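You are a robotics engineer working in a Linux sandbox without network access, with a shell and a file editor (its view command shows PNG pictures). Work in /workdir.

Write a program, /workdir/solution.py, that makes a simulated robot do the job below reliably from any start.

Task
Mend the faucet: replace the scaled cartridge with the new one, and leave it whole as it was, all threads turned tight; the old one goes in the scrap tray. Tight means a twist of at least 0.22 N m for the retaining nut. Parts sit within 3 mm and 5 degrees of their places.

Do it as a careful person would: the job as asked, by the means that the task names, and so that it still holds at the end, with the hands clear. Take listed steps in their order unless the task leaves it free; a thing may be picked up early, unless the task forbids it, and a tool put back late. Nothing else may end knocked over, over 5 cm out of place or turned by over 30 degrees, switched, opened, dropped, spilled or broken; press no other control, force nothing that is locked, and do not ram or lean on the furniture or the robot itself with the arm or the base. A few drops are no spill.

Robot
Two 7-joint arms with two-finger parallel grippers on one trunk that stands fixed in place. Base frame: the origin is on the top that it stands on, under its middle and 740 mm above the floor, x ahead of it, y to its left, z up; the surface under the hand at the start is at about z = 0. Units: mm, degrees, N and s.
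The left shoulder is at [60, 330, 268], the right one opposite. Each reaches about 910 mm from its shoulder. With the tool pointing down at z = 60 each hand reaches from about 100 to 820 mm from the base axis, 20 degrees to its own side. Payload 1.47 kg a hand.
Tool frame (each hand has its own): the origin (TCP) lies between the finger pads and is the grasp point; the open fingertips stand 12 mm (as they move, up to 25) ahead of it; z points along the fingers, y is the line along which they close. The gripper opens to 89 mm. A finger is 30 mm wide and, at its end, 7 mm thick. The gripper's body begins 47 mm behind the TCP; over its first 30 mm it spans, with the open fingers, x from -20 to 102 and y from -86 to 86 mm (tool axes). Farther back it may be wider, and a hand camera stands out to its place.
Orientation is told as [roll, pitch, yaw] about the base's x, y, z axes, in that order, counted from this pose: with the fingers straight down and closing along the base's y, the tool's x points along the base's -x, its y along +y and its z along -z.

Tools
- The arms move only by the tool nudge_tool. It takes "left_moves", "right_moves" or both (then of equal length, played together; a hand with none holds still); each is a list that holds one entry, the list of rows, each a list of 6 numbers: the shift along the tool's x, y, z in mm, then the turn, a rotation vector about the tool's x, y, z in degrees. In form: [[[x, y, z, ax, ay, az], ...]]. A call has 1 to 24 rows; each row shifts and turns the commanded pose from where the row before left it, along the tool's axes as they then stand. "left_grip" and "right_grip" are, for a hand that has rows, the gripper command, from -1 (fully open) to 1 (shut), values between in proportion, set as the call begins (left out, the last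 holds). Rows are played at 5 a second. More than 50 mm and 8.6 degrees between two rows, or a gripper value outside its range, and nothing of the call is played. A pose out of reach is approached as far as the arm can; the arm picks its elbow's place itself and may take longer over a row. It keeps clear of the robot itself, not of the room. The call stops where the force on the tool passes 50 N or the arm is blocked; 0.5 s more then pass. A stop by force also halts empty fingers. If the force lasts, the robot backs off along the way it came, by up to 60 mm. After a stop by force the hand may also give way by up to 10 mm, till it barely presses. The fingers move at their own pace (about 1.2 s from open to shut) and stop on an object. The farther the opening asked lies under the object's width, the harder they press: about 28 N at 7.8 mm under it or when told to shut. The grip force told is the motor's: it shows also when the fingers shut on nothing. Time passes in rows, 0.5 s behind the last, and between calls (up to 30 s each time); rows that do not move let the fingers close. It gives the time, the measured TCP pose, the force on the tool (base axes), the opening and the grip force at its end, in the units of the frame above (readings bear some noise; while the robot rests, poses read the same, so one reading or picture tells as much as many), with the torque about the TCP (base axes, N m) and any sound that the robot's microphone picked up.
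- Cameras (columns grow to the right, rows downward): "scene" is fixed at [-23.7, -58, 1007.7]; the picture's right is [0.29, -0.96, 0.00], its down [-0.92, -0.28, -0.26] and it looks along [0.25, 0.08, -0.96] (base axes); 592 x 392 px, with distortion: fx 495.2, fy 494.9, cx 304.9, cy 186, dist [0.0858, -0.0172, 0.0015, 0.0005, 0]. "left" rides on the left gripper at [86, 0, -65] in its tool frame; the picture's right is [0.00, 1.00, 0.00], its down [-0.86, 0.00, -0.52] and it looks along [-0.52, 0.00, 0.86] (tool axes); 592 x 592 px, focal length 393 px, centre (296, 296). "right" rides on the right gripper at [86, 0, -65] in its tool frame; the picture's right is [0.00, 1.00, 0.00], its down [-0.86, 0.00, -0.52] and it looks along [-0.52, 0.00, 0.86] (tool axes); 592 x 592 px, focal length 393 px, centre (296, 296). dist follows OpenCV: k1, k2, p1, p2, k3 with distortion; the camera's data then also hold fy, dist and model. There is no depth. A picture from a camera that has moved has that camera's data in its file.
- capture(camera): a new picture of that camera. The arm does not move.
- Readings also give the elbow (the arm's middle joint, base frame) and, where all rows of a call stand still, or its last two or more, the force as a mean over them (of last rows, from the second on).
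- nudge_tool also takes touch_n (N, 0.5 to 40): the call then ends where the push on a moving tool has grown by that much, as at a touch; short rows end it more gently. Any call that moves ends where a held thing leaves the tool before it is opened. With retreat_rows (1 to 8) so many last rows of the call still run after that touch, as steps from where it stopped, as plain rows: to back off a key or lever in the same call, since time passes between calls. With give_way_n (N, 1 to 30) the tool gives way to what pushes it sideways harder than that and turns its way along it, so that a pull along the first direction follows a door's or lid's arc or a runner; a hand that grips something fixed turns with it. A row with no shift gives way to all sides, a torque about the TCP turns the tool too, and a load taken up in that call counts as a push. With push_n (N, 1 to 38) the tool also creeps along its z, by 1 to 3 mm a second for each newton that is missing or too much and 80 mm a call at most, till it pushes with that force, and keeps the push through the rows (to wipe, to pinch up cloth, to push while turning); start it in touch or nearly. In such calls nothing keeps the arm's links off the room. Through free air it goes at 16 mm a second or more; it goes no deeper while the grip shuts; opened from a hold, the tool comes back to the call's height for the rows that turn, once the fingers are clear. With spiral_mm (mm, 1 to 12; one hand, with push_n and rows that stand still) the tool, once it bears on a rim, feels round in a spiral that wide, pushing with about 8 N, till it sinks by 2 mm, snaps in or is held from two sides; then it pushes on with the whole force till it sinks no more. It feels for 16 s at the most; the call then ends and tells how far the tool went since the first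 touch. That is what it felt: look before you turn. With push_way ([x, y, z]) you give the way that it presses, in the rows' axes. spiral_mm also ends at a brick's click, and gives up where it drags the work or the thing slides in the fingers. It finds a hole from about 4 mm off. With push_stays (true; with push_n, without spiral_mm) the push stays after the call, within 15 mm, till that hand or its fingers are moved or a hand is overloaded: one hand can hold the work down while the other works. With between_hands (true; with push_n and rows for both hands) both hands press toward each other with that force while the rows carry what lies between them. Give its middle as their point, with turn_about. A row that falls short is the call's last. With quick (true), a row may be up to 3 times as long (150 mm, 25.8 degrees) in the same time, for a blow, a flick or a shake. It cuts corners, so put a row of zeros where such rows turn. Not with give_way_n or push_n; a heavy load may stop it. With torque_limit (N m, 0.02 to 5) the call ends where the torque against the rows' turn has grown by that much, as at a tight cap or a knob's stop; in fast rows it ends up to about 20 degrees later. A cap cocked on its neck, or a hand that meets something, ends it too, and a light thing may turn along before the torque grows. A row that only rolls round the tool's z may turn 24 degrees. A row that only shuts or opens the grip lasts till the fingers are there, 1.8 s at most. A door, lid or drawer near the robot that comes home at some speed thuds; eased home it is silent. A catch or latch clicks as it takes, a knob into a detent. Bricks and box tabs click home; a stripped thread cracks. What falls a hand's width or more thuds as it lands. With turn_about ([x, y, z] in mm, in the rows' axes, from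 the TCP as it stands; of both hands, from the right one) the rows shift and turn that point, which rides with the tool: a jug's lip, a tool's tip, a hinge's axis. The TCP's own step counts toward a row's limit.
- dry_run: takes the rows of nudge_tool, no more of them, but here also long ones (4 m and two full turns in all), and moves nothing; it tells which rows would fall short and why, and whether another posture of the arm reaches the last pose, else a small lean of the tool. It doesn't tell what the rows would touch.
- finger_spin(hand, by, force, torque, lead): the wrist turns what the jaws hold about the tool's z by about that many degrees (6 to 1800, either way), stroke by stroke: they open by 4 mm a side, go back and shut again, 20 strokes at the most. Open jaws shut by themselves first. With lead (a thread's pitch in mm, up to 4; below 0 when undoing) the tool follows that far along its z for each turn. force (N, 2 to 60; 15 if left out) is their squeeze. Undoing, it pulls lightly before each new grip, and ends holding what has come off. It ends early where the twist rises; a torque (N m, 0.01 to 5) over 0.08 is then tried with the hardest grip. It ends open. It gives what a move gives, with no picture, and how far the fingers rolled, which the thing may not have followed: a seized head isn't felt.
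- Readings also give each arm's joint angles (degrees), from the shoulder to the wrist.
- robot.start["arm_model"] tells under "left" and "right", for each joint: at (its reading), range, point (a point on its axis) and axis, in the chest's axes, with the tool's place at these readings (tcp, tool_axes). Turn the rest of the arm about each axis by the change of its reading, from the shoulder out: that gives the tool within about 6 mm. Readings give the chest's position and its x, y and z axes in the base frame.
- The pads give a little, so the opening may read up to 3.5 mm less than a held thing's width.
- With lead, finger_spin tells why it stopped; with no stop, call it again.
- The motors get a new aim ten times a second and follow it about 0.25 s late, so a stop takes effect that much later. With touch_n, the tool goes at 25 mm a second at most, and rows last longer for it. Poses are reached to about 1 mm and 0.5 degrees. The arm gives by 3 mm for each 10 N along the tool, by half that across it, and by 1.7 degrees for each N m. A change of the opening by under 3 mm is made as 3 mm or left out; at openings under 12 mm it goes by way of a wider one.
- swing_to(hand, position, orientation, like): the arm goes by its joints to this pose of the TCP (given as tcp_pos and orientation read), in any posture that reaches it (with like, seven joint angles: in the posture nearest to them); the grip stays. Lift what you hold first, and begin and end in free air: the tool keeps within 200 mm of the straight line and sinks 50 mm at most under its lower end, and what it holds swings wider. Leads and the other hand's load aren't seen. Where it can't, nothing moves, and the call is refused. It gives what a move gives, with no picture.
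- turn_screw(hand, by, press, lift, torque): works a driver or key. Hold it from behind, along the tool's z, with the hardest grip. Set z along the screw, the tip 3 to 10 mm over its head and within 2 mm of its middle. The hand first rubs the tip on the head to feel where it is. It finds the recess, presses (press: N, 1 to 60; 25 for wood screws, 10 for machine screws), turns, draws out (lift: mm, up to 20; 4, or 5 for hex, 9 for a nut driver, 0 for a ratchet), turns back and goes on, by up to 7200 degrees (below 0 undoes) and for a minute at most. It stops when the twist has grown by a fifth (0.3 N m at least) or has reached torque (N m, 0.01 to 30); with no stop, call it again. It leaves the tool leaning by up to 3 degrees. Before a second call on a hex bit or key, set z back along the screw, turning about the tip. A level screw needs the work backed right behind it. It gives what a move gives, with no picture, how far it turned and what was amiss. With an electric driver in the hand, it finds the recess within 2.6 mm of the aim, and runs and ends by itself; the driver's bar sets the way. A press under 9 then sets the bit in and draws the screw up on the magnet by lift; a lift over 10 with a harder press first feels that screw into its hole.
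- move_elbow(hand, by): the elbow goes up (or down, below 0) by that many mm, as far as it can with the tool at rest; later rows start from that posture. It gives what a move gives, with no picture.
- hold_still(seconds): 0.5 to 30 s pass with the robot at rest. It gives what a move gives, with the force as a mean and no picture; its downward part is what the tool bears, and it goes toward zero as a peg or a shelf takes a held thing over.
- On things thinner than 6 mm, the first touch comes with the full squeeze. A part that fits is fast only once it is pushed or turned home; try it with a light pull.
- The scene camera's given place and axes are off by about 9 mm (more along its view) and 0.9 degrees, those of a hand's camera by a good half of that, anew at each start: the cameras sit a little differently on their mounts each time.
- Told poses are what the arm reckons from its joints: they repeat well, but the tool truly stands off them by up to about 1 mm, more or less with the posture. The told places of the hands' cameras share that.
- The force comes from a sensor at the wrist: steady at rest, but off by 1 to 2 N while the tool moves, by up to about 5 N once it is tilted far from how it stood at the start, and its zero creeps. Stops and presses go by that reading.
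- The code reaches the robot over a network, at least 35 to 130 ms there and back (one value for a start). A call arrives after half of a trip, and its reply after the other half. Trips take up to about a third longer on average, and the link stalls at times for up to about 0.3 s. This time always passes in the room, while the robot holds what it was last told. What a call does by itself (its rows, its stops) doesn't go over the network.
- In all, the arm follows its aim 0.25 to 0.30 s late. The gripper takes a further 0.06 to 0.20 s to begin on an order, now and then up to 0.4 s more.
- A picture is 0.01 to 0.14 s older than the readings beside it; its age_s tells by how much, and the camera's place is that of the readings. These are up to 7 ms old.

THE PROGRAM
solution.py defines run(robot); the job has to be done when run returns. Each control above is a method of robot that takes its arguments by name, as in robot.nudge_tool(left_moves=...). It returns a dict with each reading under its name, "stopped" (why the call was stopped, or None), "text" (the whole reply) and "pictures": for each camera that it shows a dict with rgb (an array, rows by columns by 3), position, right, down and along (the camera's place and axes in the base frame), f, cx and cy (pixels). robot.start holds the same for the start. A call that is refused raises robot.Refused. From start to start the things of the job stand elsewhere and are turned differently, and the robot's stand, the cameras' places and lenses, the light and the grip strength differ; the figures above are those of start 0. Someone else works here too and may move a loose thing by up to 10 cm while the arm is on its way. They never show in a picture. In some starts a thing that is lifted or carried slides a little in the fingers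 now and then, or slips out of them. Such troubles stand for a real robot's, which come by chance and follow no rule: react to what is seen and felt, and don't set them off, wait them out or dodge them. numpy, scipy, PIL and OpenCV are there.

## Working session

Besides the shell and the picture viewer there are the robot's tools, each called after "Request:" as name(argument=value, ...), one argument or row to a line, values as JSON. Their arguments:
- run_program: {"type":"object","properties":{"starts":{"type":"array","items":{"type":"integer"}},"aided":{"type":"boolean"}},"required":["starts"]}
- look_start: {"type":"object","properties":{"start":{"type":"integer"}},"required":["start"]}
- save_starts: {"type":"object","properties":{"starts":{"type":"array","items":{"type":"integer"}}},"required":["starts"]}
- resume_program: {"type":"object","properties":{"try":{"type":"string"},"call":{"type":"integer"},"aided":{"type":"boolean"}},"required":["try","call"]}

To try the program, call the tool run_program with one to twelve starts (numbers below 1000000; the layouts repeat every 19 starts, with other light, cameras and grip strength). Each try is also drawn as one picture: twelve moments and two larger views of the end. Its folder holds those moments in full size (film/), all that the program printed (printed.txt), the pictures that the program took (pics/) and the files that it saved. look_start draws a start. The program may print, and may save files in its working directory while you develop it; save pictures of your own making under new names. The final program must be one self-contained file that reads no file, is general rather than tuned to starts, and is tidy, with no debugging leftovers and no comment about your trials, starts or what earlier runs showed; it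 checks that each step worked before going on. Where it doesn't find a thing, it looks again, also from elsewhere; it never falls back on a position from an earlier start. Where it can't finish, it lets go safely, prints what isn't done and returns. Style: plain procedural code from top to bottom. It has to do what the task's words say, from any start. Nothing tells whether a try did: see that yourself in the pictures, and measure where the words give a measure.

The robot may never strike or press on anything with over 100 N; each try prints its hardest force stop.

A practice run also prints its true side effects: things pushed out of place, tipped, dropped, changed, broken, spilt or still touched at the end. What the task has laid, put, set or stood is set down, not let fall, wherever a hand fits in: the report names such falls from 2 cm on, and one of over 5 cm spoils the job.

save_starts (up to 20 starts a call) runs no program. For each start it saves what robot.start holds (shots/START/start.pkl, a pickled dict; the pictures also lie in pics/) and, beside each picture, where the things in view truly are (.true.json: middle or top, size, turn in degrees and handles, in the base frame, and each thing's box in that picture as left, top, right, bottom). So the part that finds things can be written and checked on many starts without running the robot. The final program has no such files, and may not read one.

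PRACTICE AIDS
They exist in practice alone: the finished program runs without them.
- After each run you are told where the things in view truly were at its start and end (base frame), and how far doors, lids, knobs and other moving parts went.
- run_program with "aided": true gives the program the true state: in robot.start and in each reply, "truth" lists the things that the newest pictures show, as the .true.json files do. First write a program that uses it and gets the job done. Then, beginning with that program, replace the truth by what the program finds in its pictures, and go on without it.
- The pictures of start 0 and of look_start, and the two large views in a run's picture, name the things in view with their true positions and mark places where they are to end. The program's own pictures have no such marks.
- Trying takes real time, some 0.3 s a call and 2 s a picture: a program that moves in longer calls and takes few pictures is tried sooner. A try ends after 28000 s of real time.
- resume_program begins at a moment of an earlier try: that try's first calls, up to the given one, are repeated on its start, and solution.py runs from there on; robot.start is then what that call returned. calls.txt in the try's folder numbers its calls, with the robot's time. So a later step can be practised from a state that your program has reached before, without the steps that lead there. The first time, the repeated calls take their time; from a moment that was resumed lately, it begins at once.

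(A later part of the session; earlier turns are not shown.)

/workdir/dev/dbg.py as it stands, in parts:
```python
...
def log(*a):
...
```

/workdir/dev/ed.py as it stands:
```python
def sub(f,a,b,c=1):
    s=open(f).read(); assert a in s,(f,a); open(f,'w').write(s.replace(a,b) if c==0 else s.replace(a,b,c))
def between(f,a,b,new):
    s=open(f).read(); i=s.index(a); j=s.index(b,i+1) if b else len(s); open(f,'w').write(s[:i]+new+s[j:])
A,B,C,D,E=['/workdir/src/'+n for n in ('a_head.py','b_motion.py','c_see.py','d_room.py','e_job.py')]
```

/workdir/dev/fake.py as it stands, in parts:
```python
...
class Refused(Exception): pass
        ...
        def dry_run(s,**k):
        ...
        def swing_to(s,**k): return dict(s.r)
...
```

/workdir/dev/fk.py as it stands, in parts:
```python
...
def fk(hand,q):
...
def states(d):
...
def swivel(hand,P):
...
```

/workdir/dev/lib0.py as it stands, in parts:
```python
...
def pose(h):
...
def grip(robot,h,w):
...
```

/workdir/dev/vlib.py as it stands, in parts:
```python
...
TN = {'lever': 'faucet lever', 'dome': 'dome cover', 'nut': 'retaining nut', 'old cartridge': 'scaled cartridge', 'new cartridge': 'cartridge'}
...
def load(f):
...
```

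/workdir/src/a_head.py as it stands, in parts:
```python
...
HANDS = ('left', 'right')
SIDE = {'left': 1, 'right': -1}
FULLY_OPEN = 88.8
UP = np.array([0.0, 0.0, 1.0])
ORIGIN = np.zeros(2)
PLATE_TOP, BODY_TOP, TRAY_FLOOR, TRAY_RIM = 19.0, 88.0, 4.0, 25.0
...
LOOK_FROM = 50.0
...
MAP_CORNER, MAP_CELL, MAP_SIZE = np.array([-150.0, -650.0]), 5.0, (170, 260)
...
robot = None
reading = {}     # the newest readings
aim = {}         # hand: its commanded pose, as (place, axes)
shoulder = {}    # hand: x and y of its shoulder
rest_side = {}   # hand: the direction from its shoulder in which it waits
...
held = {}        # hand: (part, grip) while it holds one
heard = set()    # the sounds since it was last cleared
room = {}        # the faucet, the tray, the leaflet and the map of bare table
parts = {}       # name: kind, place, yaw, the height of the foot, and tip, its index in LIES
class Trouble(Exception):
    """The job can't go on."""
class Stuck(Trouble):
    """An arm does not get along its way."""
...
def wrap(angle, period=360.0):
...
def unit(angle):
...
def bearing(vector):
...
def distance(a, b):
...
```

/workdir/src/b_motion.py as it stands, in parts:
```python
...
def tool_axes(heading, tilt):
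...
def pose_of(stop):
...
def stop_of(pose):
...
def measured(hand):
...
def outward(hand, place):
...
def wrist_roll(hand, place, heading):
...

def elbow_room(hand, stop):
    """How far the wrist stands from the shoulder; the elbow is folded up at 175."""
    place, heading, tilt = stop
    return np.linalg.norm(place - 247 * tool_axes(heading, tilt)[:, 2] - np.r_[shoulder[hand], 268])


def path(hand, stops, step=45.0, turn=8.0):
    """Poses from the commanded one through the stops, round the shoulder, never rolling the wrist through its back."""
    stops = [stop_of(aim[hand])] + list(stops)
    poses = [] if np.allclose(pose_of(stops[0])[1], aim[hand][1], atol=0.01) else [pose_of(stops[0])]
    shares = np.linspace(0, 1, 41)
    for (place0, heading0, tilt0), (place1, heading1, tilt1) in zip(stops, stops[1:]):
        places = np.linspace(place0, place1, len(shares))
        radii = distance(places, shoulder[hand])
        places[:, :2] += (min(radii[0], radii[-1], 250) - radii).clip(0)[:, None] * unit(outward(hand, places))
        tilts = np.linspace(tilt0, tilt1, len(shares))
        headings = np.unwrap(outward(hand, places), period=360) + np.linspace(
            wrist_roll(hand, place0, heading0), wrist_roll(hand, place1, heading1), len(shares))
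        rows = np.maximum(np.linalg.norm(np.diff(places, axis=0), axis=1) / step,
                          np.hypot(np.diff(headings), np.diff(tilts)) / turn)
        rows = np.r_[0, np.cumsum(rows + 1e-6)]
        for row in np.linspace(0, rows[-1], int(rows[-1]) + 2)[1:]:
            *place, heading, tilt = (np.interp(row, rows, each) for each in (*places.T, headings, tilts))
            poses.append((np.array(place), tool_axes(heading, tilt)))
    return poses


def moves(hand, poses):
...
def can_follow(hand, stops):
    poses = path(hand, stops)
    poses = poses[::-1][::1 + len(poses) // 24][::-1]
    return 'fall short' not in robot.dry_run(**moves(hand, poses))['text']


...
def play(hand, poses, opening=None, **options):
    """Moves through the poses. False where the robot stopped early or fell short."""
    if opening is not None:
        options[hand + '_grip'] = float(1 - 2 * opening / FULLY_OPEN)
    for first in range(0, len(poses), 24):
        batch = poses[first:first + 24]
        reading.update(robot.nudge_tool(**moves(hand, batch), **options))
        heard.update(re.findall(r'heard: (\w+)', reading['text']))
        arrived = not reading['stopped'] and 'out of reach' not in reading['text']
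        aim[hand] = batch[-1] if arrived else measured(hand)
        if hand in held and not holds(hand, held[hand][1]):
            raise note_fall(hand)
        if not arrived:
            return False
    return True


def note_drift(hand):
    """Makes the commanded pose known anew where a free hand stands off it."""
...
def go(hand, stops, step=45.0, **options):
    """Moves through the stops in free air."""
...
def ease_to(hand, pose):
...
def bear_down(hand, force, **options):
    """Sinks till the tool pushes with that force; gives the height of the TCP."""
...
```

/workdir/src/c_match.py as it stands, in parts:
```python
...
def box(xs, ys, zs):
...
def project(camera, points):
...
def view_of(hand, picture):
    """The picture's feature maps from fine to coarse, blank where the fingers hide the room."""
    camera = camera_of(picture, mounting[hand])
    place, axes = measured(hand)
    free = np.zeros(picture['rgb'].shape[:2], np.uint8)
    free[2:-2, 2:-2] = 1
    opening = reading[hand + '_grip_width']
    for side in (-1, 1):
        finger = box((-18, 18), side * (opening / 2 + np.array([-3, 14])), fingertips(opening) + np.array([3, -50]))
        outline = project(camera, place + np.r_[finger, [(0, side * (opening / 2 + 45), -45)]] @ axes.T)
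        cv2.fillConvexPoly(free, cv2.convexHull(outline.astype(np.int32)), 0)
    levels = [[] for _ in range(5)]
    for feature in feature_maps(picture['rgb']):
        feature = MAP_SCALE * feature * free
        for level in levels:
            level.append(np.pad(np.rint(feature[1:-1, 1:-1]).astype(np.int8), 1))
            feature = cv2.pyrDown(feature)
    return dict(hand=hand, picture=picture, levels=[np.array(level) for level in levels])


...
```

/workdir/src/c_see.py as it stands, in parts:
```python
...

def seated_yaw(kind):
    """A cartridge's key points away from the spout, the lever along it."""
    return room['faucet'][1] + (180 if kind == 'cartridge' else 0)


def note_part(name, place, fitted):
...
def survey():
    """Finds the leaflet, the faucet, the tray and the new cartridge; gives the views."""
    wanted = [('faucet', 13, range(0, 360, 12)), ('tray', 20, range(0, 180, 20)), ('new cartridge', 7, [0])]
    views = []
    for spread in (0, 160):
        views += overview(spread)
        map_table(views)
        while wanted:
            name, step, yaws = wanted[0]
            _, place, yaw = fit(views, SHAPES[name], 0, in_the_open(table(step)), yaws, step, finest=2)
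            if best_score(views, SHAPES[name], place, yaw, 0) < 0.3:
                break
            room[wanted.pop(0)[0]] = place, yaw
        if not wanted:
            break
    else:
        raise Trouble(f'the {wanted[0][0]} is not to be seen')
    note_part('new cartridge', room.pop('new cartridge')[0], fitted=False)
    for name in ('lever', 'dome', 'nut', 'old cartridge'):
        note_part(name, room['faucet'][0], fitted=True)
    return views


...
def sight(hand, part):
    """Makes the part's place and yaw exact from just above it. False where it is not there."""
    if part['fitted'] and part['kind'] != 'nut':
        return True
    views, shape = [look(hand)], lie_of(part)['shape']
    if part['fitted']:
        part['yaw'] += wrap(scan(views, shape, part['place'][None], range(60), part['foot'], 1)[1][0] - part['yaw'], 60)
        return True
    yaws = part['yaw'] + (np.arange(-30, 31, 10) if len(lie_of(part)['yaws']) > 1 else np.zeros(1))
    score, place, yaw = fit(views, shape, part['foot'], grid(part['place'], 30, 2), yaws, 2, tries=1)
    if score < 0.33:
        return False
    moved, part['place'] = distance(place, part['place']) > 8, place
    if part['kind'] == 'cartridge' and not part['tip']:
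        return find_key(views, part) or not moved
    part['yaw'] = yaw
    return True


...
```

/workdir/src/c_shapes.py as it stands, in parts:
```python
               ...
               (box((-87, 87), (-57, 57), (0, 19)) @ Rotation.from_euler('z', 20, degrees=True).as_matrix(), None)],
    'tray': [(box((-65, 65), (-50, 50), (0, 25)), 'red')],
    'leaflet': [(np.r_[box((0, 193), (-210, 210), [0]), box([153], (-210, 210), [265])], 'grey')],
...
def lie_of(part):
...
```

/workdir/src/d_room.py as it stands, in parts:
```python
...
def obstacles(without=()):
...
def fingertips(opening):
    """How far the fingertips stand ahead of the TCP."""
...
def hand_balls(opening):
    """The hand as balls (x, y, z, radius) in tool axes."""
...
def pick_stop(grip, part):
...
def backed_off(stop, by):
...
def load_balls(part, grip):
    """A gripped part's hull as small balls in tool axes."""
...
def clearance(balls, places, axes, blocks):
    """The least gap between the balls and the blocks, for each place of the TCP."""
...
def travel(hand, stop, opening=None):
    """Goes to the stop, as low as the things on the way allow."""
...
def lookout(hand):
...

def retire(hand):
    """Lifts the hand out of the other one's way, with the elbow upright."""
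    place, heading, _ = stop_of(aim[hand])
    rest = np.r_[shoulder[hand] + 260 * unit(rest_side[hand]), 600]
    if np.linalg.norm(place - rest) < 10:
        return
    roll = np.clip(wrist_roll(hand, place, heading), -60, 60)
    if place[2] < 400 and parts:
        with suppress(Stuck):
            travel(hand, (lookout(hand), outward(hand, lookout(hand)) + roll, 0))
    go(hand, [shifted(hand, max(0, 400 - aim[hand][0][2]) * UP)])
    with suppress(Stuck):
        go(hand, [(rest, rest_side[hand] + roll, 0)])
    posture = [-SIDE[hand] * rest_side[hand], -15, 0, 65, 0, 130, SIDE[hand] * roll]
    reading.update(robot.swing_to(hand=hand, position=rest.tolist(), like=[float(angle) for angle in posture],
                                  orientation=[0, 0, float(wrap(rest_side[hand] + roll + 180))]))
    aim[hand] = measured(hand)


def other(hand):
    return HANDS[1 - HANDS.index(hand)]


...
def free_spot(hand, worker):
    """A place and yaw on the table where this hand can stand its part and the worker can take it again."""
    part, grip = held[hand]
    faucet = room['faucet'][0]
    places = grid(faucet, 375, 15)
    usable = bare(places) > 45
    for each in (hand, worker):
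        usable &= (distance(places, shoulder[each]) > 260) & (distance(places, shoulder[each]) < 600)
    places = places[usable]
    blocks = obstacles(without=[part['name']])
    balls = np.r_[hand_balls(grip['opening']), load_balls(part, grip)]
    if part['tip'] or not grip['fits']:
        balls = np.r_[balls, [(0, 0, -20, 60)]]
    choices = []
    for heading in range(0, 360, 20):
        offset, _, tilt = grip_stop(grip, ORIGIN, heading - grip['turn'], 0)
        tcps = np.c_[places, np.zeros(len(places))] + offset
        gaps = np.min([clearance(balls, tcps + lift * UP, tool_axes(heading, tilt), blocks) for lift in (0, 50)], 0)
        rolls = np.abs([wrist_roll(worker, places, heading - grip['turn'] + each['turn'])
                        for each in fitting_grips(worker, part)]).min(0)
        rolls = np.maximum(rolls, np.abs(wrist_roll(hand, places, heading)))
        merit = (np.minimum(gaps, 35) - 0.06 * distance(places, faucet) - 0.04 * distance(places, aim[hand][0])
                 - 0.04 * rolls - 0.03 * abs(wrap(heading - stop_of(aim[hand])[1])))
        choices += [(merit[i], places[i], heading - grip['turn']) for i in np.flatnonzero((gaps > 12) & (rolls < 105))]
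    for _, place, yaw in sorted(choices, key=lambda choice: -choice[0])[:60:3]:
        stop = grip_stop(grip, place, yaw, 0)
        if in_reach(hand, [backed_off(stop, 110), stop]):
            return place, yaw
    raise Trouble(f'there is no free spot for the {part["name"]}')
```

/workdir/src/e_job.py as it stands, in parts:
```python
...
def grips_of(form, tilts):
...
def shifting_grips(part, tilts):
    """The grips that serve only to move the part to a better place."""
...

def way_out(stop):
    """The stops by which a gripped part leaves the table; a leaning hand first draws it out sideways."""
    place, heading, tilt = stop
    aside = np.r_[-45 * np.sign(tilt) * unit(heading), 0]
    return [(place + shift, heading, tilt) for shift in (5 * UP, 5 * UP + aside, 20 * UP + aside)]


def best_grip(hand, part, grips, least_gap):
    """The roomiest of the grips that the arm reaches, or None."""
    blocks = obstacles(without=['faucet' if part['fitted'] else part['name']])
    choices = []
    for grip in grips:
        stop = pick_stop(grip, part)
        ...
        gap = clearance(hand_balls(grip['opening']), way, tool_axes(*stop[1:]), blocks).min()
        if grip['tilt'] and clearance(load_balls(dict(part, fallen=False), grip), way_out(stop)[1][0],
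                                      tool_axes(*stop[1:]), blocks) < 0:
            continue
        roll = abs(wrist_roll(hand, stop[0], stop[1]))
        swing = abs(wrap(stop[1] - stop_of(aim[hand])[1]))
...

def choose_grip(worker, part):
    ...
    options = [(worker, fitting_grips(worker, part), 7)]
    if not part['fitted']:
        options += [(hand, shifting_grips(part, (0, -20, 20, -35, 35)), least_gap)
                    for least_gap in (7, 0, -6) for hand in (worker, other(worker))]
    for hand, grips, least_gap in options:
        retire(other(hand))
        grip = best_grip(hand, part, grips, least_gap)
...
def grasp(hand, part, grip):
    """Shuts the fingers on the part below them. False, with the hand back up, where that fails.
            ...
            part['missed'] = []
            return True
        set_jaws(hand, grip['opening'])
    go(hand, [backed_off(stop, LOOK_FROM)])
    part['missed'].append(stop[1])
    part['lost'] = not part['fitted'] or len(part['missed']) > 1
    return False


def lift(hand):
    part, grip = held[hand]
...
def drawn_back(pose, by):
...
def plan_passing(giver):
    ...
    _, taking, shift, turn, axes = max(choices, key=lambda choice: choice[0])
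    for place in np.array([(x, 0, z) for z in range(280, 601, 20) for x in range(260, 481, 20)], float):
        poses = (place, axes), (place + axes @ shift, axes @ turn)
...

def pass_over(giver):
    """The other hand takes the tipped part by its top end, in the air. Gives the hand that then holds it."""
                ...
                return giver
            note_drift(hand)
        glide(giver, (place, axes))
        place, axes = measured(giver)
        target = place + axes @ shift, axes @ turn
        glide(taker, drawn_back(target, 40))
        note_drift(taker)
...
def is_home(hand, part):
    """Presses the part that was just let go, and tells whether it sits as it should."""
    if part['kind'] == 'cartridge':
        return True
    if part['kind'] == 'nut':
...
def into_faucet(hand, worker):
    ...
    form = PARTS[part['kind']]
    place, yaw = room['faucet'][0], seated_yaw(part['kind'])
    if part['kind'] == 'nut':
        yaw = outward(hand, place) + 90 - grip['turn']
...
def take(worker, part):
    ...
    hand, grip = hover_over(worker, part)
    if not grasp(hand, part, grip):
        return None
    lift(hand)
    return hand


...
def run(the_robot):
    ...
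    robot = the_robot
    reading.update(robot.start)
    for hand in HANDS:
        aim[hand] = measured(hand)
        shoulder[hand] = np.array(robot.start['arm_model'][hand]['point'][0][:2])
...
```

```bash
cd /workdir; cat > /tmp/e.py <<'E'
exec(open('/workdir/dev/ed.py').read())
M='/workdir/src/c_match.py'; SH='/workdir/src/c_shapes.py'
sub(A,"FULLY_OPEN = 88.8\n","FULLY_OPEN = 88.8\nSHOULDER_HEIGHT, UPPER_ARM, FOREARM, HAND_LENGTH = 268.0, 298.0, 405.0, 247.0\n")
sub(A,"room = {}        # the faucet, the tray, the leaflet and the map of bare table","room = {}        # the wall, the faucet, the tray and the leaflet as (place, yaw), and the map of bare table")
between(B,"def elbow_room(","def path(",'''def arm_span(hand, pose):
    """The line from the shoulder to the wrist."""
    return pose[0] - HAND_LENGTH * pose[1][:, 2] - np.r_[shoulder[hand], SHOULDER_HEIGHT]


def elbow_room(hand, stop):
    """How far the wrist stands from the shoulder; the elbow is folded up at 175."""
    return np.linalg.norm(arm_span(hand, pose_of(stop)), axis=-1)


def raised_elbow(hand, pose):
    """About where the elbow stands when it is as high as it can be."""
    span = arm_span(hand, pose)
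    length = np.linalg.norm(span)
    along = np.clip((UPPER_ARM ** 2 - FOREARM ** 2 + length ** 2) / (2 * length), -UPPER_ARM, UPPER_ARM)
    across = np.sqrt(UPPER_ARM ** 2 - along ** 2)
    return shoulder[hand] + (along * np.hypot(*span[:2]) - across * span[2]) / length * unit(bearing(span))


def wall_gap(place):
    foot, back = room['wall']
    return (foot - place[:2]) @ unit(back)


''')
sub(B,"""    return 'fall short' not in robot.dry_run(**moves(hand, poses))['text']""",
"""    return (all(wall_gap(raised_elbow(hand, pose)) > 185 for pose in poses)
            and 'fall short' not in robot.dry_run(**moves(hand, poses))['text'])""")
sub(B,'''    """Moves through the poses. False where the robot stopped early or fell short."""
''','''    """Moves through the poses. False where the robot stopped early or fell short.

    An arm that stands by the wall goes in short stages, and its elbow is raised when it strays toward the wall."""
''')
sub(B,"""    for first in range(0, len(poses), 24):
        batch = poses[first:first + 24]
""","""    size = 24 if wall_gap(shoulder[hand]) > 450 else 4
    for first in range(0, len(poses), size):
        if wall_gap(reading[hand + '_elbow']) < 235:
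            reading.update(robot.move_elbow(hand=hand, by=200))
        batch = poses[first:first + size]
""")
sub(B,"""            note_drift(hand)
            return
""","""            note_drift(hand)
            return
        if reading['stopped'] and 'left the tool' not in reading['text']:
            break
""")
sub(B,"""            return True
    return False


def shifted""","""            return True
        if 'blocked' in reading['text']:
            break
    return False


def shifted""")
sub(D,"""    place, yaw = room['faucet']
    if 'faucet' not in without:""","""    place, back = room['wall']
    blocks.append((place + 100 * unit(back), back, 100, 2000, 0, 0, 2000))
    place, yaw = room['faucet']
    if 'faucet' not in without:""")
between(D,"def retire(","def other(",'''def back_out(hand):
    """Frees an arm that is held up, by the roomiest short move that it can make."""
    blocks, balls = obstacles(), hand_balls(reading[hand + '_grip_width'])
    stops = [shifted(hand, np.r_[40 * unit(way), rise]) for way in range(0, 360, 30) for rise in (10, 40)]
    stops.sort(key=lambda stop: -min(clearance(balls, *pose_of(stop), blocks), 30) - 0.3 * elbow_room(hand, stop))
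    stop = next((stop for stop in stops if can_follow(hand, [stop])), None)
    if stop:
        ease_to(hand, pose_of(stop))


def retire(hand):
    """Lifts the hand out of the other one's way, with the elbow upright."""
    place, heading, _ = stop_of(aim[hand])
    rest = np.r_[shoulder[hand] + 260 * unit(rest_side[hand]), 600]
    if np.linalg.norm(place - rest) < 10:
        return
    roll = np.clip(wrist_roll(hand, place, heading), -60, 60)
    for _ in range(4):
        try:
            if aim[hand][0][2] < 399 and parts:
                travel(hand, (lookout(hand), outward(hand, lookout(hand)) + roll, 0))
            go(hand, [shifted(hand, max(0, 400 - aim[hand][0][2]) * UP)])
            break
        except Stuck:
            back_out(hand)
    if aim[hand][0][2] < 300:
        raise Stuck(f'the {hand} arm does not come free')
    with suppress(Stuck):
        go(hand, [(rest, rest_side[hand] + roll, 0)])
    posture = [-SIDE[hand] * rest_side[hand], -15, 0, 65, 0, 130, SIDE[hand] * roll]
    with suppress(robot.Refused):
        reading.update(robot.swing_to(hand=hand, position=rest.tolist(), like=[float(angle) for angle in posture],
                                      orientation=[0, 0, float(wrap(rest_side[hand] + roll + 180))]))
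        aim[hand] = measured(hand)


''')
sub(D,"""        merit = (np.minimum(gaps, 35) - 0.06 * distance(places, faucet) - 0.04 * distance(places, aim[hand][0])
                 - 0.04 * rolls - 0.03 * abs(wrap(heading - stop_of(aim[hand])[1])))
""","""        cramped = np.maximum(250 - elbow_room(hand, (tcps, heading, tilt)), 0)
        merit = (np.minimum(gaps, 35) - 0.06 * distance(places, faucet) - 0.04 * distance(places, aim[hand][0])
                 - 0.04 * rolls - 0.03 * abs(wrap(heading - stop_of(aim[hand])[1])) - 0.5 * cramped
                 + 0.05 * np.minimum(distance(places, shoulder[other(worker)]), 330))
""")
sub(SH,"'tray': [(box((-65, 65), (-50, 50), (0, 25)), 'red')],","'tray': [(box((-62.5, 62.5), (-47.5, 47.5), (0, 24)), 'red')],")
sub(M,'''blank where the fingers hide the room."""''','''blank where the fingers or their load hide the room."""''')
between(M,"    for side in (-1, 1):\n        finger","    levels = [",'''    hulls = [load_balls(*held[hand])[:, :3]] if hand in held else []
    for side in (-1, 1):
        finger = box((-18, 18), side * (opening / 2 + np.array([-3, 14])), fingertips(opening) + np.array([3, -50]))
        hulls.append(np.r_[finger, [(0, side * (opening / 2 + 45), -45)]])
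    for hull in hulls:
        cv2.fillConvexPoly(free, cv2.convexHull(project(camera, place + hull @ axes.T).astype(np.int32)), 0)
''')
sub(C,"def seated_yaw(",'''def note_wall():
    """The wall rises from the table's back edge, which runs about along the faucet's plate."""
    wood = MAP_CORNER + MAP_CELL * np.argwhere(room['bare'].T > 10)
    backs = room['faucet'][1] + np.arange(62, 79)
    depths = np.percentile((wood - wood.mean(0)) @ unit(backs).T, 99.8, axis=0)
    room['wall'] = wood.mean(0) + (depths.min() + 12) * unit(backs[depths.argmin()]), backs[depths.argmin()]


def seated_yaw(''')
sub(C,"""    note_part('new cartridge', room""","""    note_wall()
    note_part('new cartridge', room""")
sub(C,'"""Finds the leaflet, the faucet, the tray and the new cartridge; gives the views."""','"""Finds the leaflet, the faucet, the tray, the new cartridge and the wall; gives the views."""')
sub(E,"    reading.update(robot.start)\n","    reading.update(robot.start)\n    room['wall'] = np.array([1500.0, 0.0]), 0.0\n")
sub(C,"    if part['fitted'] and part['kind'] != 'nut':\n        return True","    if part['tip'] or part['fitted'] and part['kind'] != 'nut':\n        return True")
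sub(C,"    if part['kind'] == 'cartridge' and not part['tip']:\n        return find_key","    if part['kind'] == 'cartridge':\n        return find_key")
E
python3 /tmp/e.py; cat > /tmp/a.py <<'E'
exec(open('/workdir/dev/fk.py').read())
shoulder.update(left=np.array([60., 330]), right=np.array([60., -330]))
for d in sorted(glob.glob('runs/029_start*')+glob.glob('runs/028_start*')):
    s=pickle.load(open(d+'/p07_centre_on_faucet.pkl','rb')); room.update(s['room']); note_wall()
    print(d[5:],round(room['faucet'][1]),round(wrap(room['wall'][1]),1),round(wall_gap(room['faucet'][0])),[round(wall_gap(shoulder[h])) for h in HANDS])
e=[]
for k,st,h,p,q,le in states(d):
    P,A=fk(h,q); z=(P[7]-P[6])/np.linalg.norm(P[7]-P[6])
    if abs(swivel(h,P))<8: e.append(distance(raised_elbow(h,(P[7],np.c_[z,z,z])),P[3]))
print(np.percentile(e,[50,90,100]))
E
python3 /tmp/a.py
```

```text
028_start134 290 3.5 463 [591, 631]
028_start135 246 -44.0 493 [744, 285]
028_start136 336 41.0 473 [291, 724]
028_start137 290 -8.5 399 [663, 565]
028_start138 290 7.5 459 [565, 651]
028_start139 333 35.0 433 [314, 693]
028_start140 334 46.5 496 [266, 744]
028_start141 333 44.0 485 [271, 730]
028_start142 336 45.0 491 [270, 737]
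028_start143 334 44.5 484 [269, 731]
028_start144 336 44.0 495 [282, 741]
028_start145 290 3.5 470 [596, 636]
029_start146 288 -10.0 398 [657, 542]
029_start147 334 45.5 494 [269, 740]
029_start148 334 44.5 489 [275, 738]
029_start149 288 4.0 422 [591, 637]
029_start150 336 44.0 499 [283, 741]
029_start151 291 -6.0 419 [645, 576]
029_start152 290 6.5 469 [576, 651]
029_start153 291 6.0 456 [574, 643]
029_start154 244 -44.5 481 [732, 269]
029_start155 334 40.5 477 [298, 726]
029_start156 290 -8.5 397 [661, 564]
029_start159 334 43.5 491 [283, 737]
[22.90725709 30.50033894 38.6413623 ]
```

```bash
cd /workdir; f() { grep -v "hardest\|stops so\|    dry " $1 | sed 's/; the commanded.*//; s/ F \[\([^]]*\)\] Tz [-0-9.]*/ F \1/; s/cpu.*//; s/ q \[[^]]*\]//' | cut -c1-190; }; f runs/028_start142/log.txt | grep -A400 "TUMBLE nut" | grep -v "retire\|views_round" | sed "s/\(snap [0-9]*\).*\('retaining nut'[^)]*)\).*/\1 \2/" | head -100
```

```text
   ## TUMBLE nut (array([ 245.88301385, -510.10976777,  175.        ]), np.float64(15.299026921446575), np.int64(110))
205 t381 take/lift/set_jaws r [245.3, -509.7, 174.7] o [-179.8, 70.1, 15.5] F -0.6, -0.2, -0.4 w 88.7 {'grip': -1.0}
   >> heard: thud
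206 t382  r [245.6, -509.6, 234.6] o [-179.9, 70.4, 15.1] F -0.4, -0.1, 0.0 w 45.2 {'grip': -0.01}
   ## best_score 0.72    
   ## find True [('nut', [389.4, -466.3], 50, 0.0, 1)]   
221 t406 take/hover_over/travel r [389.8, -466.1, 87.4] o [0.3, 0.0, 49.9] F -0.5, 0.1, 0.3 w 54.7 {'grip': -0.23}
222    snap 23 'retaining nut', [389.0, -467.0], 0.0, -72.0, 180)
   ## sight True [('nut', [389.9, -467.3], 75, 0.0, 1)]   
225 t408 take/hover_over/travel r [390.2, -467.2, 87.3] o [-0.1, -0.1, 75.3] F -0.6, -0.1, 0.5 w 54.7 {'grip': -0.23}
226    snap 24 'retaining nut', [389.0, -467.0], 0.0, -72.0, 180)
   ## sight True [('nut', [389.9, -467.3], 48, 0.0, 1)]   
229 t410 take/hover_over/travel r [389.9, -467.0, 86.8] o [0.0, -0.1, 47.6] F -0.5, 0.0, 0.5 w 54.7 {'grip': -0.23}
230    snap 25 'retaining nut', [389.0, -467.0], 0.0, -72.0, 180)
   ## sight True [('nut', [389.6, -467.0], 50, 0.0, 1)]   
231 t412 take/grasp/settle r [389.7, -467.2, 75.1] o [-0.1, -0.2, 50.4] F -0.5, -0.3, 0.3 w 54.7 
232 t414 grasp/ease_to/glide r [389.6, -466.7, 37.0] o [-0.1, -0.2, 50.3] F -0.5, -0.1, 0.4 w 54.7 {'touch_n': 8}
233 t415 take/grasp/set_jaws r [389.7, -466.8, 37.1] o [-0.1, -0.1, 50.3] F -0.5, -0.2, 0.7 w 34.3 {'grip': 1.0}
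   ## grasp True [('nut', [389.6, -467.0], 50, 0.0, 1)]   
234 t417 take/lift/lift r [389.2, -467.4, 56.7] o [-0.1, -0.1, 50.3] F -0.4, -0.2, -0.4 w 34.3 
237 t436 set_aside/stand/travel r [361.1, -539.8, 83.3] o [-0.1, -0.1, 139.8] F -0.3, -0.3, -0.6 w 34.3 
238 t438 set_aside/stand/bear_down r [361.1, -540.2, 70.6] o [-0.1, -0.1, 139.7] F -0.2, -0.3, -0.4 w 34.3 {'push_n': 4}
239 t440 set_aside/stand/bear_down r [361.1, -540.3, 58.6] o [-0.1, -0.1, 139.7] F -0.3, -0.1, -0.3 w 34.3 {'push_n': 4}
240 t442 set_aside/stand/bear_down r [360.9, -539.8, 46.7] o [-0.1, -0.1, 139.7] F -0.4, -0.4, -0.4 w 34.3 {'push_n': 4}
241 t445 set_aside/stand/bear_down r [361.4, -540.8, 37.3] o [-0.1, -0.1, 139.7] F -2.4, 0.9, 6.4 w 34.3 {'push_n': 4}
242 t447 stand/release/set_jaws r [361.5, -540.6, 37.2] o [-0.1, -0.1, 139.7] F -0.3, 0.0, 0.3 w 54.7 {'grip': -0.23}
243 t448 set_aside/stand/release r [360.8, -540.2, 85.4] o [-0.1, 0.0, 139.7] F -0.5, -0.1, 0.0 w 54.7 
246 t452 take/hover_over/travel r [285.9, -210.1, 179.2] o [0.1, 0.0, 155.0] F -0.5, -0.2, 0.2 w 29.9 {'grip': 0.33}
   ## sight True [('old cartridge', [285.9, -210.1], 515, 46.0, 0)]   
247 t452 take/grasp/settle r [286.7, -210.2, 167.6] o [0.1, -0.1, 155.0] F -0.4, -0.2, 0.5 w 29.9 
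248 t453 take/grasp/settle r [285.5, -210.2, 166.6] o [0.1, 0.0, 155.0] F -0.3, -0.2, 0.0 w 29.9 
249 t456 grasp/ease_to/glide r [286.3, -210.2, 128.1] o [0.1, -0.1, 155.0] F -0.4, -0.3, 0.4 w 29.9 {'touch_n': 8}
250 t457 take/grasp/set_jaws r [286.2, -210.3, 128.1] o [0.1, -0.1, 155.0] F -0.5, -0.3, 0.4 w 8.8 {'grip': 1.0}
   ## grasp True [('old cartridge', [285.9, -210.1], 515, 46.0, 0)]   
251 t458 take/lift/lift r [286.0, -210.4, 136.2] o [0.1, -0.1, 155.0] F -0.1, -0.2, -0.5 w 8.8 
252 t460 take/lift/lift r [285.6, -210.7, 186.4] o [0.1, -0.1, 154.9] F -0.4, -0.2, -0.3 w 8.8 
257 t466 take/lift/travel r [285.7, -449.9, 204.6] o [-0.4, 69.9, 82.8] F -0.9, -0.5, 0.2 w 8.8 
258 t467 take/lift r [285.7, -449.9, 103.7] o [-0.4, 69.9, 82.8] F -0.9, -0.6, -0.2 w 8.8 
   ## TUMBLE old cartridge (array([ 285.88301385, -450.10976777,  105.        ]), np.float64(-96.64733661859091), np.int64(70))
259 t469 take/lift/set_jaws r [285.5, -449.9, 104.2] o [-0.2, 69.8, 83.0] F -1.0, -0.5, 0.5 w 88.7 {'grip': -1.0}
260 t471  r [285.1, -450.1, 164.5] o [-0.4, 70.0, 82.9] F -0.9, -0.7, 0.6 w 44.9 {'grip': -0.01}
   ## best_score 0.48    
   ## find True [('old cartridge', [235.2, -470.2], 94, 0.0, 1)]   
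275 t494 take/hover_over/travel r [240.0, -477.9, 94.8] o [0.2, 0.0, 116.1] F -0.3, -0.2, 0.3 w 55.9 {'grip': -0.26}
276 t495 take/hover_over/travel r [236.3, -490.0, 79.4] o [0.1, -0.2, 94.1] F -0.5, -0.3, 0.3 w 55.9 {'grip': -0.26}
277    snap 29 sight [('cartridge', [160.0, -72.0], 0.0, 158.0, 0), ('dome cover', [240.0, -30.0], 0.0, 20.0, 0), ('faucet lever', [270.0, -424.0], -13.0, 160.0, 88), ('scaled cartridge', [2
   ## sight True [('old cartridge', [234.8, -471.0], 95, 0.0, 1)]   
278 t496 take/grasp/settle r [236.7, -490.6, 67.5] o [0.1, -0.2, 94.7] F -0.5, 0.0, 0.4 w 55.9 
279 t499 grasp/ease_to/glide r [236.5, -490.7, 29.3] o [0.1, -0.2, 94.7] F -0.5, -0.5, 0.1 w 55.9 {'touch_n': 8}
280 t500 take/grasp/set_jaws r [236.4, -490.6, 29.3] o [0.1, -0.2, 94.7] F -0.5, -0.1, 0.6 w 34.3 {'grip': 1.0}
   ## grasp True [('old cartridge', [234.8, -471.0], 95, 0.0, 1)]   
281 t502 take/lift/lift r [235.8, -490.4, 49.6] o [0.1, -0.2, 94.6] F -0.4, -0.1, -0.4 w 34.3 
284 t507 into_tray/travel r [410.5, -353.6, 104.2] o [0.1, 0.0, -140.2] F -0.5, -0.2, -0.2 w 34.3 
285    snap 30 'retaining nut', [362.0, -540.0], 0.0, 18.0, 180)
   ## best_score 0.39    
   ## find_tray True  {'leaflet': ([470.5, -156.0], 42.5), 'faucet': ([285.9, -210.1], 335.0), 'tray': ([382.5, -357.5], 132.8)}  
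288 t509 into_tray/travel r [397.9, -345.3, 103.6] o [0.1, 0.0, -140.3] F -0.5, -0.1, -0.2 w 34.3 
289    snap 31 'retaining nut', [362.0, -540.0], 0.0, 18.0, 180)
   ## best_score 0.41    
   ## find_tray True  {'leaflet': ([470.5, -156.0], 42.5), 'faucet': ([285.9, -210.1], 335.0), 'tray': ([386.9, -361.9], 132.8)}  
291 t511 into_tray/stand/travel r [402.2, -349.7, 80.7] o [0.1, 0.0, -140.3] F -0.5, -0.2, -0.4 w 34.3 
292 t513 into_tray/stand/bear_down r [402.6, -349.5, 68.1] o [0.1, 0.0, -140.3] F -0.5, -0.2, 0.0 w 34.3 {'push_n': 4}
293 t516 into_tray/stand/bear_down r [402.7, -349.8, 55.5] o [0.1, 0.0, -140.3] F -0.7, -0.3, -0.3 w 34.3 {'push_n': 4}
294 t518 into_tray/stand/bear_down r [402.2, -349.8, 43.4] o [0.1, 0.0, -140.3] F -0.5, -0.1, 0.0 w 34.3 {'push_n': 4}
295 t520 into_tray/stand/bear_down r [402.9, -350.1, 33.2] o [0.1, -0.1, -140.3] F -1.3, -0.1, 3.3 w 34.3 {'push_n': 4}
296 t522 stand/release/set_jaws r [402.0, -350.2, 31.5] o [0.1, -0.1, -140.3] F -0.6, 0.0, 0.2 w 55.9 {'grip': -0.26}
297 t523 into_tray/stand/release r [402.0, -349.9, 81.1] o [0.2, 0.0, -140.3] F -0.6, 0.0, -0.1 w 55.9 
   ## best_score 0.52    
   ## find True [('new cartridge', [157.9, -71.9], 516, 0.0, 0)]   
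   ## find_key True [('new cartridge', [157.9, -71.9], 339, 0.0, 0)]   
314 t548 take/hover_over/travel r [158.5, -71.7, 132.1] o [-0.1, -0.1, -21.1] F -0.8, 0.2, 0.3 w 29.9 {'grip': 0.33}
315    snap 35 sight [('cartridge', [160.0, -72.0], 0.0, 158.0, 0), ('dome cover', [240.0, -30.0], 0.0, 20.0, 0), ('faucet lever', [270.0, -424.0], -13.0, 160.0, 88)]
   ## find_key False [('new cartridge', [158.3, -72.1], 339, 0.0, 0)]   
   ## sight True [('new cartridge', [158.3, -72.1], 339, 0.0, 0)]   
316 t549 take/grasp/settle r [159.0, -72.1, 121.2] o [-0.1, -0.1, -21.0] F -0.5, -0.1, 0.5 w 29.9 
317 t551 grasp/ease_to/glide r [159.2, -71.5, 82.1] o [-0.1, -0.1, -21.0] F -0.5, 0.4, 0.3 w 29.9 {'touch_n': 8}
318 t552 take/grasp/set_jaws r [159.1, -71.7, 81.6] o [-0.1, -0.1, -21.0] F -0.7, -0.1, 0.3 w 8.8 {'grip': 1.0}
   ## grasp True [('new cartridge', [158.3, -72.1], 339, 0.0, 0)]   
319 t554 take/lift/lift r [158.8, -71.6, 102.3] o [-0.1, -0.1, -21.0] F -0.8, -0.3, -0.3 w 8.8 
322 t560 take/lift/travel r [265.4, -410.6, 204.5] o [0.1, 70.1, -135.2] F -0.7, 0.2, -0.6 w 8.8 
323 t561 take/lift r [265.8, -409.9, 103.8] o [-0.1, 70.0, -135.2] F -0.7, 0.1, -0.5 w 8.8 
   ## TUMBLE new cartridge (array([ 265.88301385, -410.10976777,  105.        ]), np.float64(44.831930982590556), np.int64(70))
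324 t563 take/lift/set_jaws r [265.8, -410.0, 103.8] o [0.0, 69.9, -135.3] F -0.4, 0.1, -0.1 w 88.7 {'grip': -1.0}
325 t564  r [265.8, -409.9, 164.2] o [-0.5, 69.8, -135.8] F -0.4, 0.1, -0.3 w 45.2 {'grip': -0.01}
   ## best_score 0.58    
   ## find True [('new cartridge', [206.7, -320.6], 212, 0.0, 1)]   
351 t597 take/hover_over/travel l [222.9, -310.0, 79.6] o [0.1, 0.0, -148.7] F -0.2, -0.4, -0.1 w 55.9 {'grip': -0.26}
352    snap 39 'retaining nut', [362.0, -540.0], 0.0, 18.0, 180)
   ## sight True [('new cartridge', [205.0, -322.1], 210, 0.0, 1)]   
353 t598 take/grasp/settle l [221.9, -311.9, 68.1] o [0.1, 0.0, -150.2] F 0.0, -0.1, -0.3 w 55.9 
354 t601 grasp/ease_to/glide l [221.8, -312.5, 29.1] o [0.1, 0.0, -150.2] F -0.5, -0.1, -0.5 w 55.9 {'touch_n': 8}
355 t602 take/grasp/set_jaws l [222.0, -312.3, 29.3] o [0.1, 0.0, -150.3] F 0.0, -0.6, -0.1 w 34.3 {'grip': 1.0}
   ## grasp True [('new cartridge', [205.0, -322.1], 210, 0.0, 1)]   
356 t604 take/lift/lift l [222.2, -311.6, 48.8] o [0.1, 0.0, -150.3] F -0.3, -0.5, -0.8 w 34.3 
359 t621 set_aside/stand/travel l [257.8, 62.3, 76.1] o [0.0, -0.1, -160.6] F 0.0, -0.6, -0.8 w 34.3 
360 t622 set_aside/stand/travel l [259.7, 81.1, 77.0] o [-0.1, -0.1, -160.1] F -0.2, -0.4, -0.8 w 34.3 
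361 t624 set_aside/stand/bear_down l [259.2, 81.2, 63.1] o [-0.1, -0.1, -160.1] F 0.2, -0.3, -0.6 w 34.3 {'push_n': 4}
362 t626 set_aside/stand/bear_down l [259.2, 81.3, 49.2] o [-0.1, -0.1, -160.1] F -0.2, -0.3, -0.7 w 34.3 {'push_n': 4}
363 t628 set_aside/stand/bear_down l [259.3, 81.1, 35.1] o [-0.1, -0.1, -160.1] F -0.3, -0.5, -0.5 w 34.3 {'push_n': 4}
364 t631 set_aside/stand/bear_down l [259.6, 80.5, 29.1] o [0.0, 0.0, -160.1] F -0.8, -0.9, 2.7 w 34.3 {'push_n': 4}
```

```bash
cd /workdir; cat > /tmp/e.py <<'E'
exec(open('/workdir/dev/ed.py').read())
between(C,"def note_wall(","def seated_yaw(",'''def note_wall():
    """The wall rises from the table's back edge, which runs along the faucet's plate."""
    back = room['faucet'][1] + 70
    wood = MAP_CORNER + MAP_CELL * np.argwhere(room['bare'].T > 10)
    room['wall'] = (np.percentile(wood @ unit(back), 99.5) + 12) * unit(back), back


''')
E
python3 /tmp/e.py; python3 /tmp/a.py | awk '{printf "%s %s %s %s | ", $3,$4,$5,$6}'; echo; f() { grep -v "hardest\|stops so\|    dry " $1 | sed 's/; the commanded.*//; s/ F \[\([^]]*\)\] Tz [-0-9.]*/ F \1/; s/cpu.*//; s/ q \[[^]]*\]//' | cut -c1-260; }; f runs/028_start142/log.txt | awk '/grasp True \[\(.nut.*, 1\)/{n++} n>=2' | grep  "pass_over\|ease_to\|set_jaws\|##\|>>\|sight" | sed "s/\(snap [0-9]*\).*\('retaining nut'[^)]*)\).*/\1 \2/" | grep -v best_score | cut -c1-150 | head -64
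```

```text
-0.5 472 [617, 611] | -44.0 490 [741, 282] | 46.0 490 [260, 735] | -0.5 430 [629, 623] | -0.5 481 [621, 615] | 43.0 469 [273, 723] | 44.5 490 [276, 738] | 43.0 481 [275, 725] | 46.0 495 [264, 739] | 44.5 482 [267, 729] | 46.0 496 [268, 742] | -0.5 475 [618, 612] | -2.0 419 [628, 605] | 44.5 488 [272, 735] | 44.5 485 [272, 734] | -2.0 428 [632, 609] | 46.0 503 [271, 746] | 1.0 429 [616, 627] | -0.5 478 [627, 621] | 1.0 469 [607, 619] | -45.5 481 [731, 260] | 44.5 484 [267, 729] | -0.5 428 [628, 623] | 44.5 490 [274, 737] | 38.6413623 ]   | 
   ## grasp True [('nut', [362.0, -541.0], 22, 0.0, 1)]   
852 t1105 pass_over/travel r [362.4, -541.2, 56.8] o [-0.4, 0.2, 141.9] F -1.1, -0.4, 0.4 w 0.0 
   >> stopped in row 1 (right hand): the held thing left the tool
   ## find True [('nut', [363.3, -539.3], 27, 0.0, 1)]   
870    snap 70 'retaining nut', [363.0, -539.0], 0.0, 26.0, 180)
   ## sight True [('nut', [363.7, -539.4], 28, 0.0, 1)]   
872 t1133 grasp/ease_to/glide r [363.6, -539.3, 37.6] o [0.0, 0.0, 148.2] F -0.8, -0.7, 0.7 w 54.4 {'touch_n': 8}
873 t1134 take/grasp/set_jaws r [363.9, -539.2, 37.1] o [0.0, 0.0, 148.2] F -0.8, -0.7, 0.6 w 34.3 {'grip': 1.0}
   ## grasp True [('nut', [363.7, -539.4], 28, 0.0, 1)]   
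883 t1164 stand/release/set_jaws r [360.7, -540.2, 35.9] o [0.0, 0.1, 139.8] F -1.4, -0.9, 0.6 w 54.7 {'grip': -0.23}
   ## find True [('nut', [360.3, -539.5], 22, 0.0, 1)]   
901    snap 74 'retaining nut', [360.0, -539.0], 0.0, 18.0, 180)
   ## sight True [('nut', [360.8, -539.9], 42, 0.0, 1)]   
905    snap 75 'retaining nut', [360.0, -539.0], 0.0, 18.0, 180)
   ## sight True [('nut', [360.4, -539.6], 77, 0.0, 1)]   
909    snap 76 'retaining nut', [360.0, -539.0], 0.0, 18.0, 180)
   ## sight True [('nut', [360.8, -540.0], 78, 0.0, 1)]   
911 t1196 grasp/ease_to/glide r [360.8, -539.6, 37.6] o [-0.1, -0.2, 138.1] F -1.1, -0.5, 0.4 w 54.7 {'touch_n': 8}
912 t1198 take/grasp/set_jaws r [360.7, -539.5, 37.6] o [-0.1, -0.1, 138.2] F -1.0, -0.7, 0.6 w 34.3 {'grip': 1.0}
   ## grasp True [('nut', [360.8, -540.0], 78, 0.0, 1)]   
915 t1205 pass_over/travel r [366.9, -131.7, 269.1] o [0.1, 53.1, -129.7] F -0.8, -0.5, -0.4 w 34.3 
916 t1207 pass_over/travel r [368.1, -78.9, 296.3] o [0.2, 60.0, -119.8] F -0.6, -0.7, -0.6 w 34.3 
917 t1209 pass_over/glide r [368.4, -78.6, 296.8] o [-92.2, 26.4, -175.4] F -0.6, -0.8, -0.9 w 34.3 
919 t1213 pass_over/travel l [343.8, 160.5, 306.5] o [-0.2, 60.0, 119.9] F -0.6, -0.2, 0.2 w 52.4 {'grip': -0.19}
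920 t1215 pass_over/glide l [343.4, 160.2, 306.7] o [-75.5, 67.5, 23.5] F 1.5, 1.9, 0.9 w 52.4 
   >> the left wrist leant on something, up to 42 N
   >> stopped in row 7 (left hand): the arm was blocked
921 t1216 pass_over/glide l [342.2, 159.0, 306.3] o [-75.7, 67.4, 22.8] F -0.4, -0.3, -0.1 w 52.4 
   >> the left wrist leant on something, up to 22 N
   >> stopped in row 1 (left hand): the arm was blocked (hand on something outside)
922 t1216 pass_over/glide l [341.3, 158.7, 305.0] o [-75.3, 67.3, 22.9] F -0.3, -0.5, -0.2 w 52.4 
   >> the left wrist leant on something, up to 26 N
923 t1218 pass_over/glide l [343.7, 161.4, 305.7] o [-0.1, 59.8, 120.0] F -0.6, -0.1, 0.0 w 52.4 
   >> the left wrist leant on something, up to 24 N
924 t1219 pass_over/glide r [368.3, -78.7, 296.7] o [-92.2, 26.4, -175.4] F -0.7, -0.9, -0.9 w 34.3 
925 t1222 pass_over/glide r [368.5, -78.7, 296.4] o [0.0, 59.7, -120.3] F -0.9, -0.7, -0.9 w 34.3 
936 t1247 stand/release/set_jaws r [272.2, 90.8, 37.4] o [0.2, 0.0, -120.3] F -1.4, -0.7, 0.4 w 54.7 {'grip': -0.23}
941    snap 77 'retaining nut', [272.0, 90.0], 0.0, 120.0, 180)
   ## sight True [('nut', [272.6, 90.3], -178, 0.0, 1)]   
943 t1253 grasp/ease_to/glide r [272.8, 90.4, 36.9] o [0.2, 0.0, -117.7] F -1.1, -1.0, 0.7 w 54.7 {'touch_n': 8}
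944 t1255 take/grasp/set_jaws r [272.7, 90.3, 37.0] o [0.2, 0.1, -117.6] F -1.4, -1.1, 0.9 w 34.9 {'grip': 1.0}
   ## grasp True [('nut', [272.6, 90.3], -178, 0.0, 1)]   
947 t1261 pass_over/travel r [367.7, -79.2, 296.7] o [0.3, 59.8, -119.7] F -0.7, -0.6, -0.9 w 34.3 
948 t1264 pass_over/glide r [368.2, -79.3, 297.0] o [-92.3, 26.2, -175.6] F -0.7, -0.8, -1.1 w 34.3 
950 t1267 pass_over/travel l [343.8, 159.8, 306.4] o [0.3, 60.1, 120.2] F -0.6, 0.1, -0.3 w 52.4 {'grip': -0.19}
951 t1269 pass_over/glide l [340.2, 156.7, 305.6] o [-77.2, 66.6, 20.5] F -0.4, -0.1, -0.5 w 52.4 
   >> the left wrist leant on something, up to 26 N
   >> stopped in row 7 (left hand): the arm was blocked
952 t1270 pass_over/glide l [338.2, 155.3, 305.3] o [-78.5, 65.8, 18.6] F -0.6, -0.2, -0.3 w 52.4 
   >> the left wrist leant on something, up to 34 N
   >> stopped in row 1 (left hand): the arm was blocked
953 t1271 pass_over/glide l [336.6, 154.5, 304.3] o [-78.1, 65.8, 18.5] F -0.5, 0.0, -0.1 w 52.4 
   >> the left wrist leant on something, up to 48 N
   >> stopped in row 1 (left hand): the arm was blocked (hand on something outside)
954 t1272 pass_over/glide l [335.5, 153.2, 303.3] o [-77.7, 65.8, 18.4] F -0.4, -0.2, -0.3 w 52.4 
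   >> the left wrist leant on something, up to 30 N
   >> stopped in row 1 (left hand): the arm was blocked (hand on something outside)
955 t1274 pass_over/glide l [343.8, 161.0, 305.7] o [-0.2, 60.0, 120.0] F -0.5, -0.1, -0.6 w 52.4 
956 t1274 pass_over/glide r [367.9, -79.3, 296.7] o [-92.2, 26.3, -175.6] F -0.8, -0.6, -0.9 w 34.3 
957 t1277 pass_over/glide r [367.5, -78.8, 296.2] o [-0.2, 59.7, -120.5] F -1.0, -0.6, -1.0 w 34.3 
968 t1302 stand/release/set_jaws r [271.9, 89.9, 39.3] o [0.0, 0.0, -120.4] F -0.8, -0.8, 0.7 w 54.7 {'grip': -0.23}
973    snap 78 'retaining nut', [270.0, 86.0], 0.0, 120.0, 180)
   ## sight True [('nut', [270.9, 86.5], -204, 0.0, 1)]   
977    snap 79 'retaining nut', [270.0, 86.0], 0.0, 120.0, 180)
```

```bash
cd /workdir; cat > /tmp/e.py <<'E'
exec(open('/workdir/dev/ed.py').read())
between(E,"    for place in np.array([(x, 0, z)","def pass_over(",'''    blocks, balls = obstacles(), hand_balls(FULLY_OPEN)
    places = np.array([(x, y, z) for x in range(200, 481, 20) for y in range(-200, 201, 20) for z in range(280, 601, 20)])
    margins = []
    for hand, pose in zip(hands, [(places, axes), (places + axes @ shift, axes @ turn)]):
        for by in (0, 110):
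            span = np.linalg.norm(arm_span(hand, drawn_back(pose, by)), axis=1)
            margins += [clearance(balls, *drawn_back(pose, by), blocks) - 45, span - 260, 580 - span,
                        wall_gap(drawn_back(pose, HAND_LENGTH + by)[0]) - 170]
    margins = np.min(margins, axis=0)
    best = np.argmax(np.minimum(margins, 25) - 0.05 * places[:, 2])
    if margins[best] < -20:
        raise Trouble(f'there is no room to turn the {part["name"]} over')
    return taking, (shift, turn), (places[best], axes)


''')
sub(B,"(foot - place[:2]) @ unit(back)","(foot - place[..., :2]) @ unit(back)")
sub(E,'''def way_out(stop):''','''def dragging_grips(part):
    """No true grips: the fingertips rest on the part's top."""
    low, high = lie_of(part)['bounds'][0]
    return grips_of(dict(hold=high[2] + 37, offset=(low + high)[:2] / 2, width=0, period=30), (0, -20, 20))


def way_out(stop):''')
between(E,"    if not part['fitted']:\n        options +=","    for hand, grips, least_gap in options",'''    if not part['fitted']:
        shifting = shifting_grips(part, (0, -20, 20, -35, 35))
        options += [(hand, grips, least_gap) for grips, least_gap in ((shifting, 7), (shifting, 0), (dragging_grips(part), 0))
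                    for hand in (worker, other(worker))]
''')
sub(E,"        if grip['tilt'] and clearance(load_balls(dict(part, fallen=False), grip), way_out(stop)[1][0],\n                                      tool_axes(*stop[1:]), blocks) < 0:\n            continue\n",
"        if grip['tilt'] and grip['width'] and clearance(load_balls(dict(part, fallen=False), grip),\n                                                        *pose_of(way_out(stop)[1]), blocks) < 0:\n            continue\n")
sub(E,'''def lift(hand):''','''def drag(hand, part, grip):
    """Draws a part that the fingers can't get round into the open, with a light push on its top."""
    stop = pick_stop(grip, part)
    blocks = obstacles(without=[part['name']])
    balls = np.r_[hand_balls(grip['opening']), load_balls(dict(part, fallen=False), grip)]
    ways = np.c_[unit(np.arange(0, 360, 20)), np.zeros(18)]
    gaps = [clearance(balls, stop[0] + by * ways, tool_axes(*stop[1:]), blocks) for by in (15, 30, 50)]
    shift = 50 * ways[np.sum(gaps, axis=0).argmax()]
    go(hand, [stop], step=15)
    bear_down(hand, 4)
    play(hand, path(hand, [shifted(hand, shift)], step=5))
    go(hand, [backed_off(stop_of(aim[hand]), LOOK_FROM)], step=20)
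    part.update(place=part['place'] + shift[:2], lost=True)


def lift(hand):''')
sub(E,'''    if not grasp(hand, part, grip):
        return None
    lift(hand)
    return hand
''','''    if not grip['width']:
        drag(hand, part, grip)
    elif grasp(hand, part, grip):
        lift(hand)
        return hand
    return None
''')
E
python3 /tmp/e.py; cat dev/p1.py; cat > dev/lieset.py <<'E'
# builds a data set of views of loose parts with their true lies
exec(open('/workdir/dev/vlib.py').read())
import re,ast
cases=[]
for d in sorted(sum([glob.glob(f'runs/{r}_start*') for r in sys.argv[1:]],[])):
    snaps=[]
    for l in open(d+'/log.txt'):
        m=re.match(r'\d+ +snap (\d+) (\w+)',l)
        if m: snaps.append((int(m[1]),m[2]))
        m=re.match(r' +## find (\w+) (\[.*\])',l)
        if m and snaps[-1][1]=='views_round':
            ps=[]
            for p,n in snaps[::-1][:3]:
                if n!='views_round': break
                ps.append(f'{d}/p{p:02d}_views_round.pkl')
            name=ast.literal_eval(m[2])[0][0]
            T=[o for f in ps for o in pickle.load(open(f,'rb'))['truth'] or [] if o['name']==TN[name]]
            snaps=snaps[-1:]
            if T and not any(c[1]==name and c[0][0][:18]==ps[0][:18] and distance(c[2]['centre'],T[0]['centre'])<8 for c in cases) and not (name=='new cartridge' and T[0]['tilt']<5): cases.append((ps,name,T[0]))
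pickle.dump(cases,open('/workdir/dev/lieset.pkl','wb'))
import collections; print(collections.Counter((c[1],round(c[2]['tilt']/30)*30) for c in cases))
E
python3 dev/lieset.py 026 028 029
```

```text
exec(open('/workdir/dev/vlib.py').read())
s=load('runs/026_start137/p19_sight.pkl'); room.update(s['room'])
shoulder.update(left=np.array([60.,330]),right=np.array([60.,-330]))
for n in LIES: note_part(n, room['faucet'][0], True)
for name in ('lever','dome','nut','new cartridge'):
  for tip in range(1,len(LIES[name])):
    part=parts[name]; part['tip']=tip
    for giver in ('left','right'):
      for g in fitting_grips(giver,part)[:2]:
        held.clear(); held[giver]=part,g
        try: taking,(shift,turn),(place,axes)=plan_passing(giver)
        except Trouble as e: print(name,tip,giver,g['turn'],e); continue
        gaps=[(distance_matrix(hand_balls(g[w])[:, :3], shift + hand_balls(taking[w])[:, :3] @ turn.T) - hand_balls(g[w])[:, 3:] - hand_balls(taking[w])[:, 3]).min().round(1) for w in ('width','opening')]
        ang=[round(np.degrees(Rotation.from_matrix(pose_of(easy_stop(h,place))[1].T@a).magnitude())) for h,a in ((giver,axes),(other(giver),axes@turn))]
        print(name,tip,giver[0],g['turn'],'take',taking['turn'],'gaps',*gaps,'shift',shift.round(),'at',place,'z',axes[:,2].round(1),(axes@turn)[:,2].round(1),ang)
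    part['tip']=0
Counter({('new cartridge', 90): 11, ('old cartridge', 90): 8, ('lever', 0): 7, ('nut', 180): 7, ('nut', 90): 6, ('dome', 180): 5, ('lever', 90): 4, ('dome', 0): 3, ('lever', 180): 2, ('nut', 0): 2, ('lever', 150): 1, ('dome', 90): 1, ('dome', 120): 1, ('dome', 150): 1})
```

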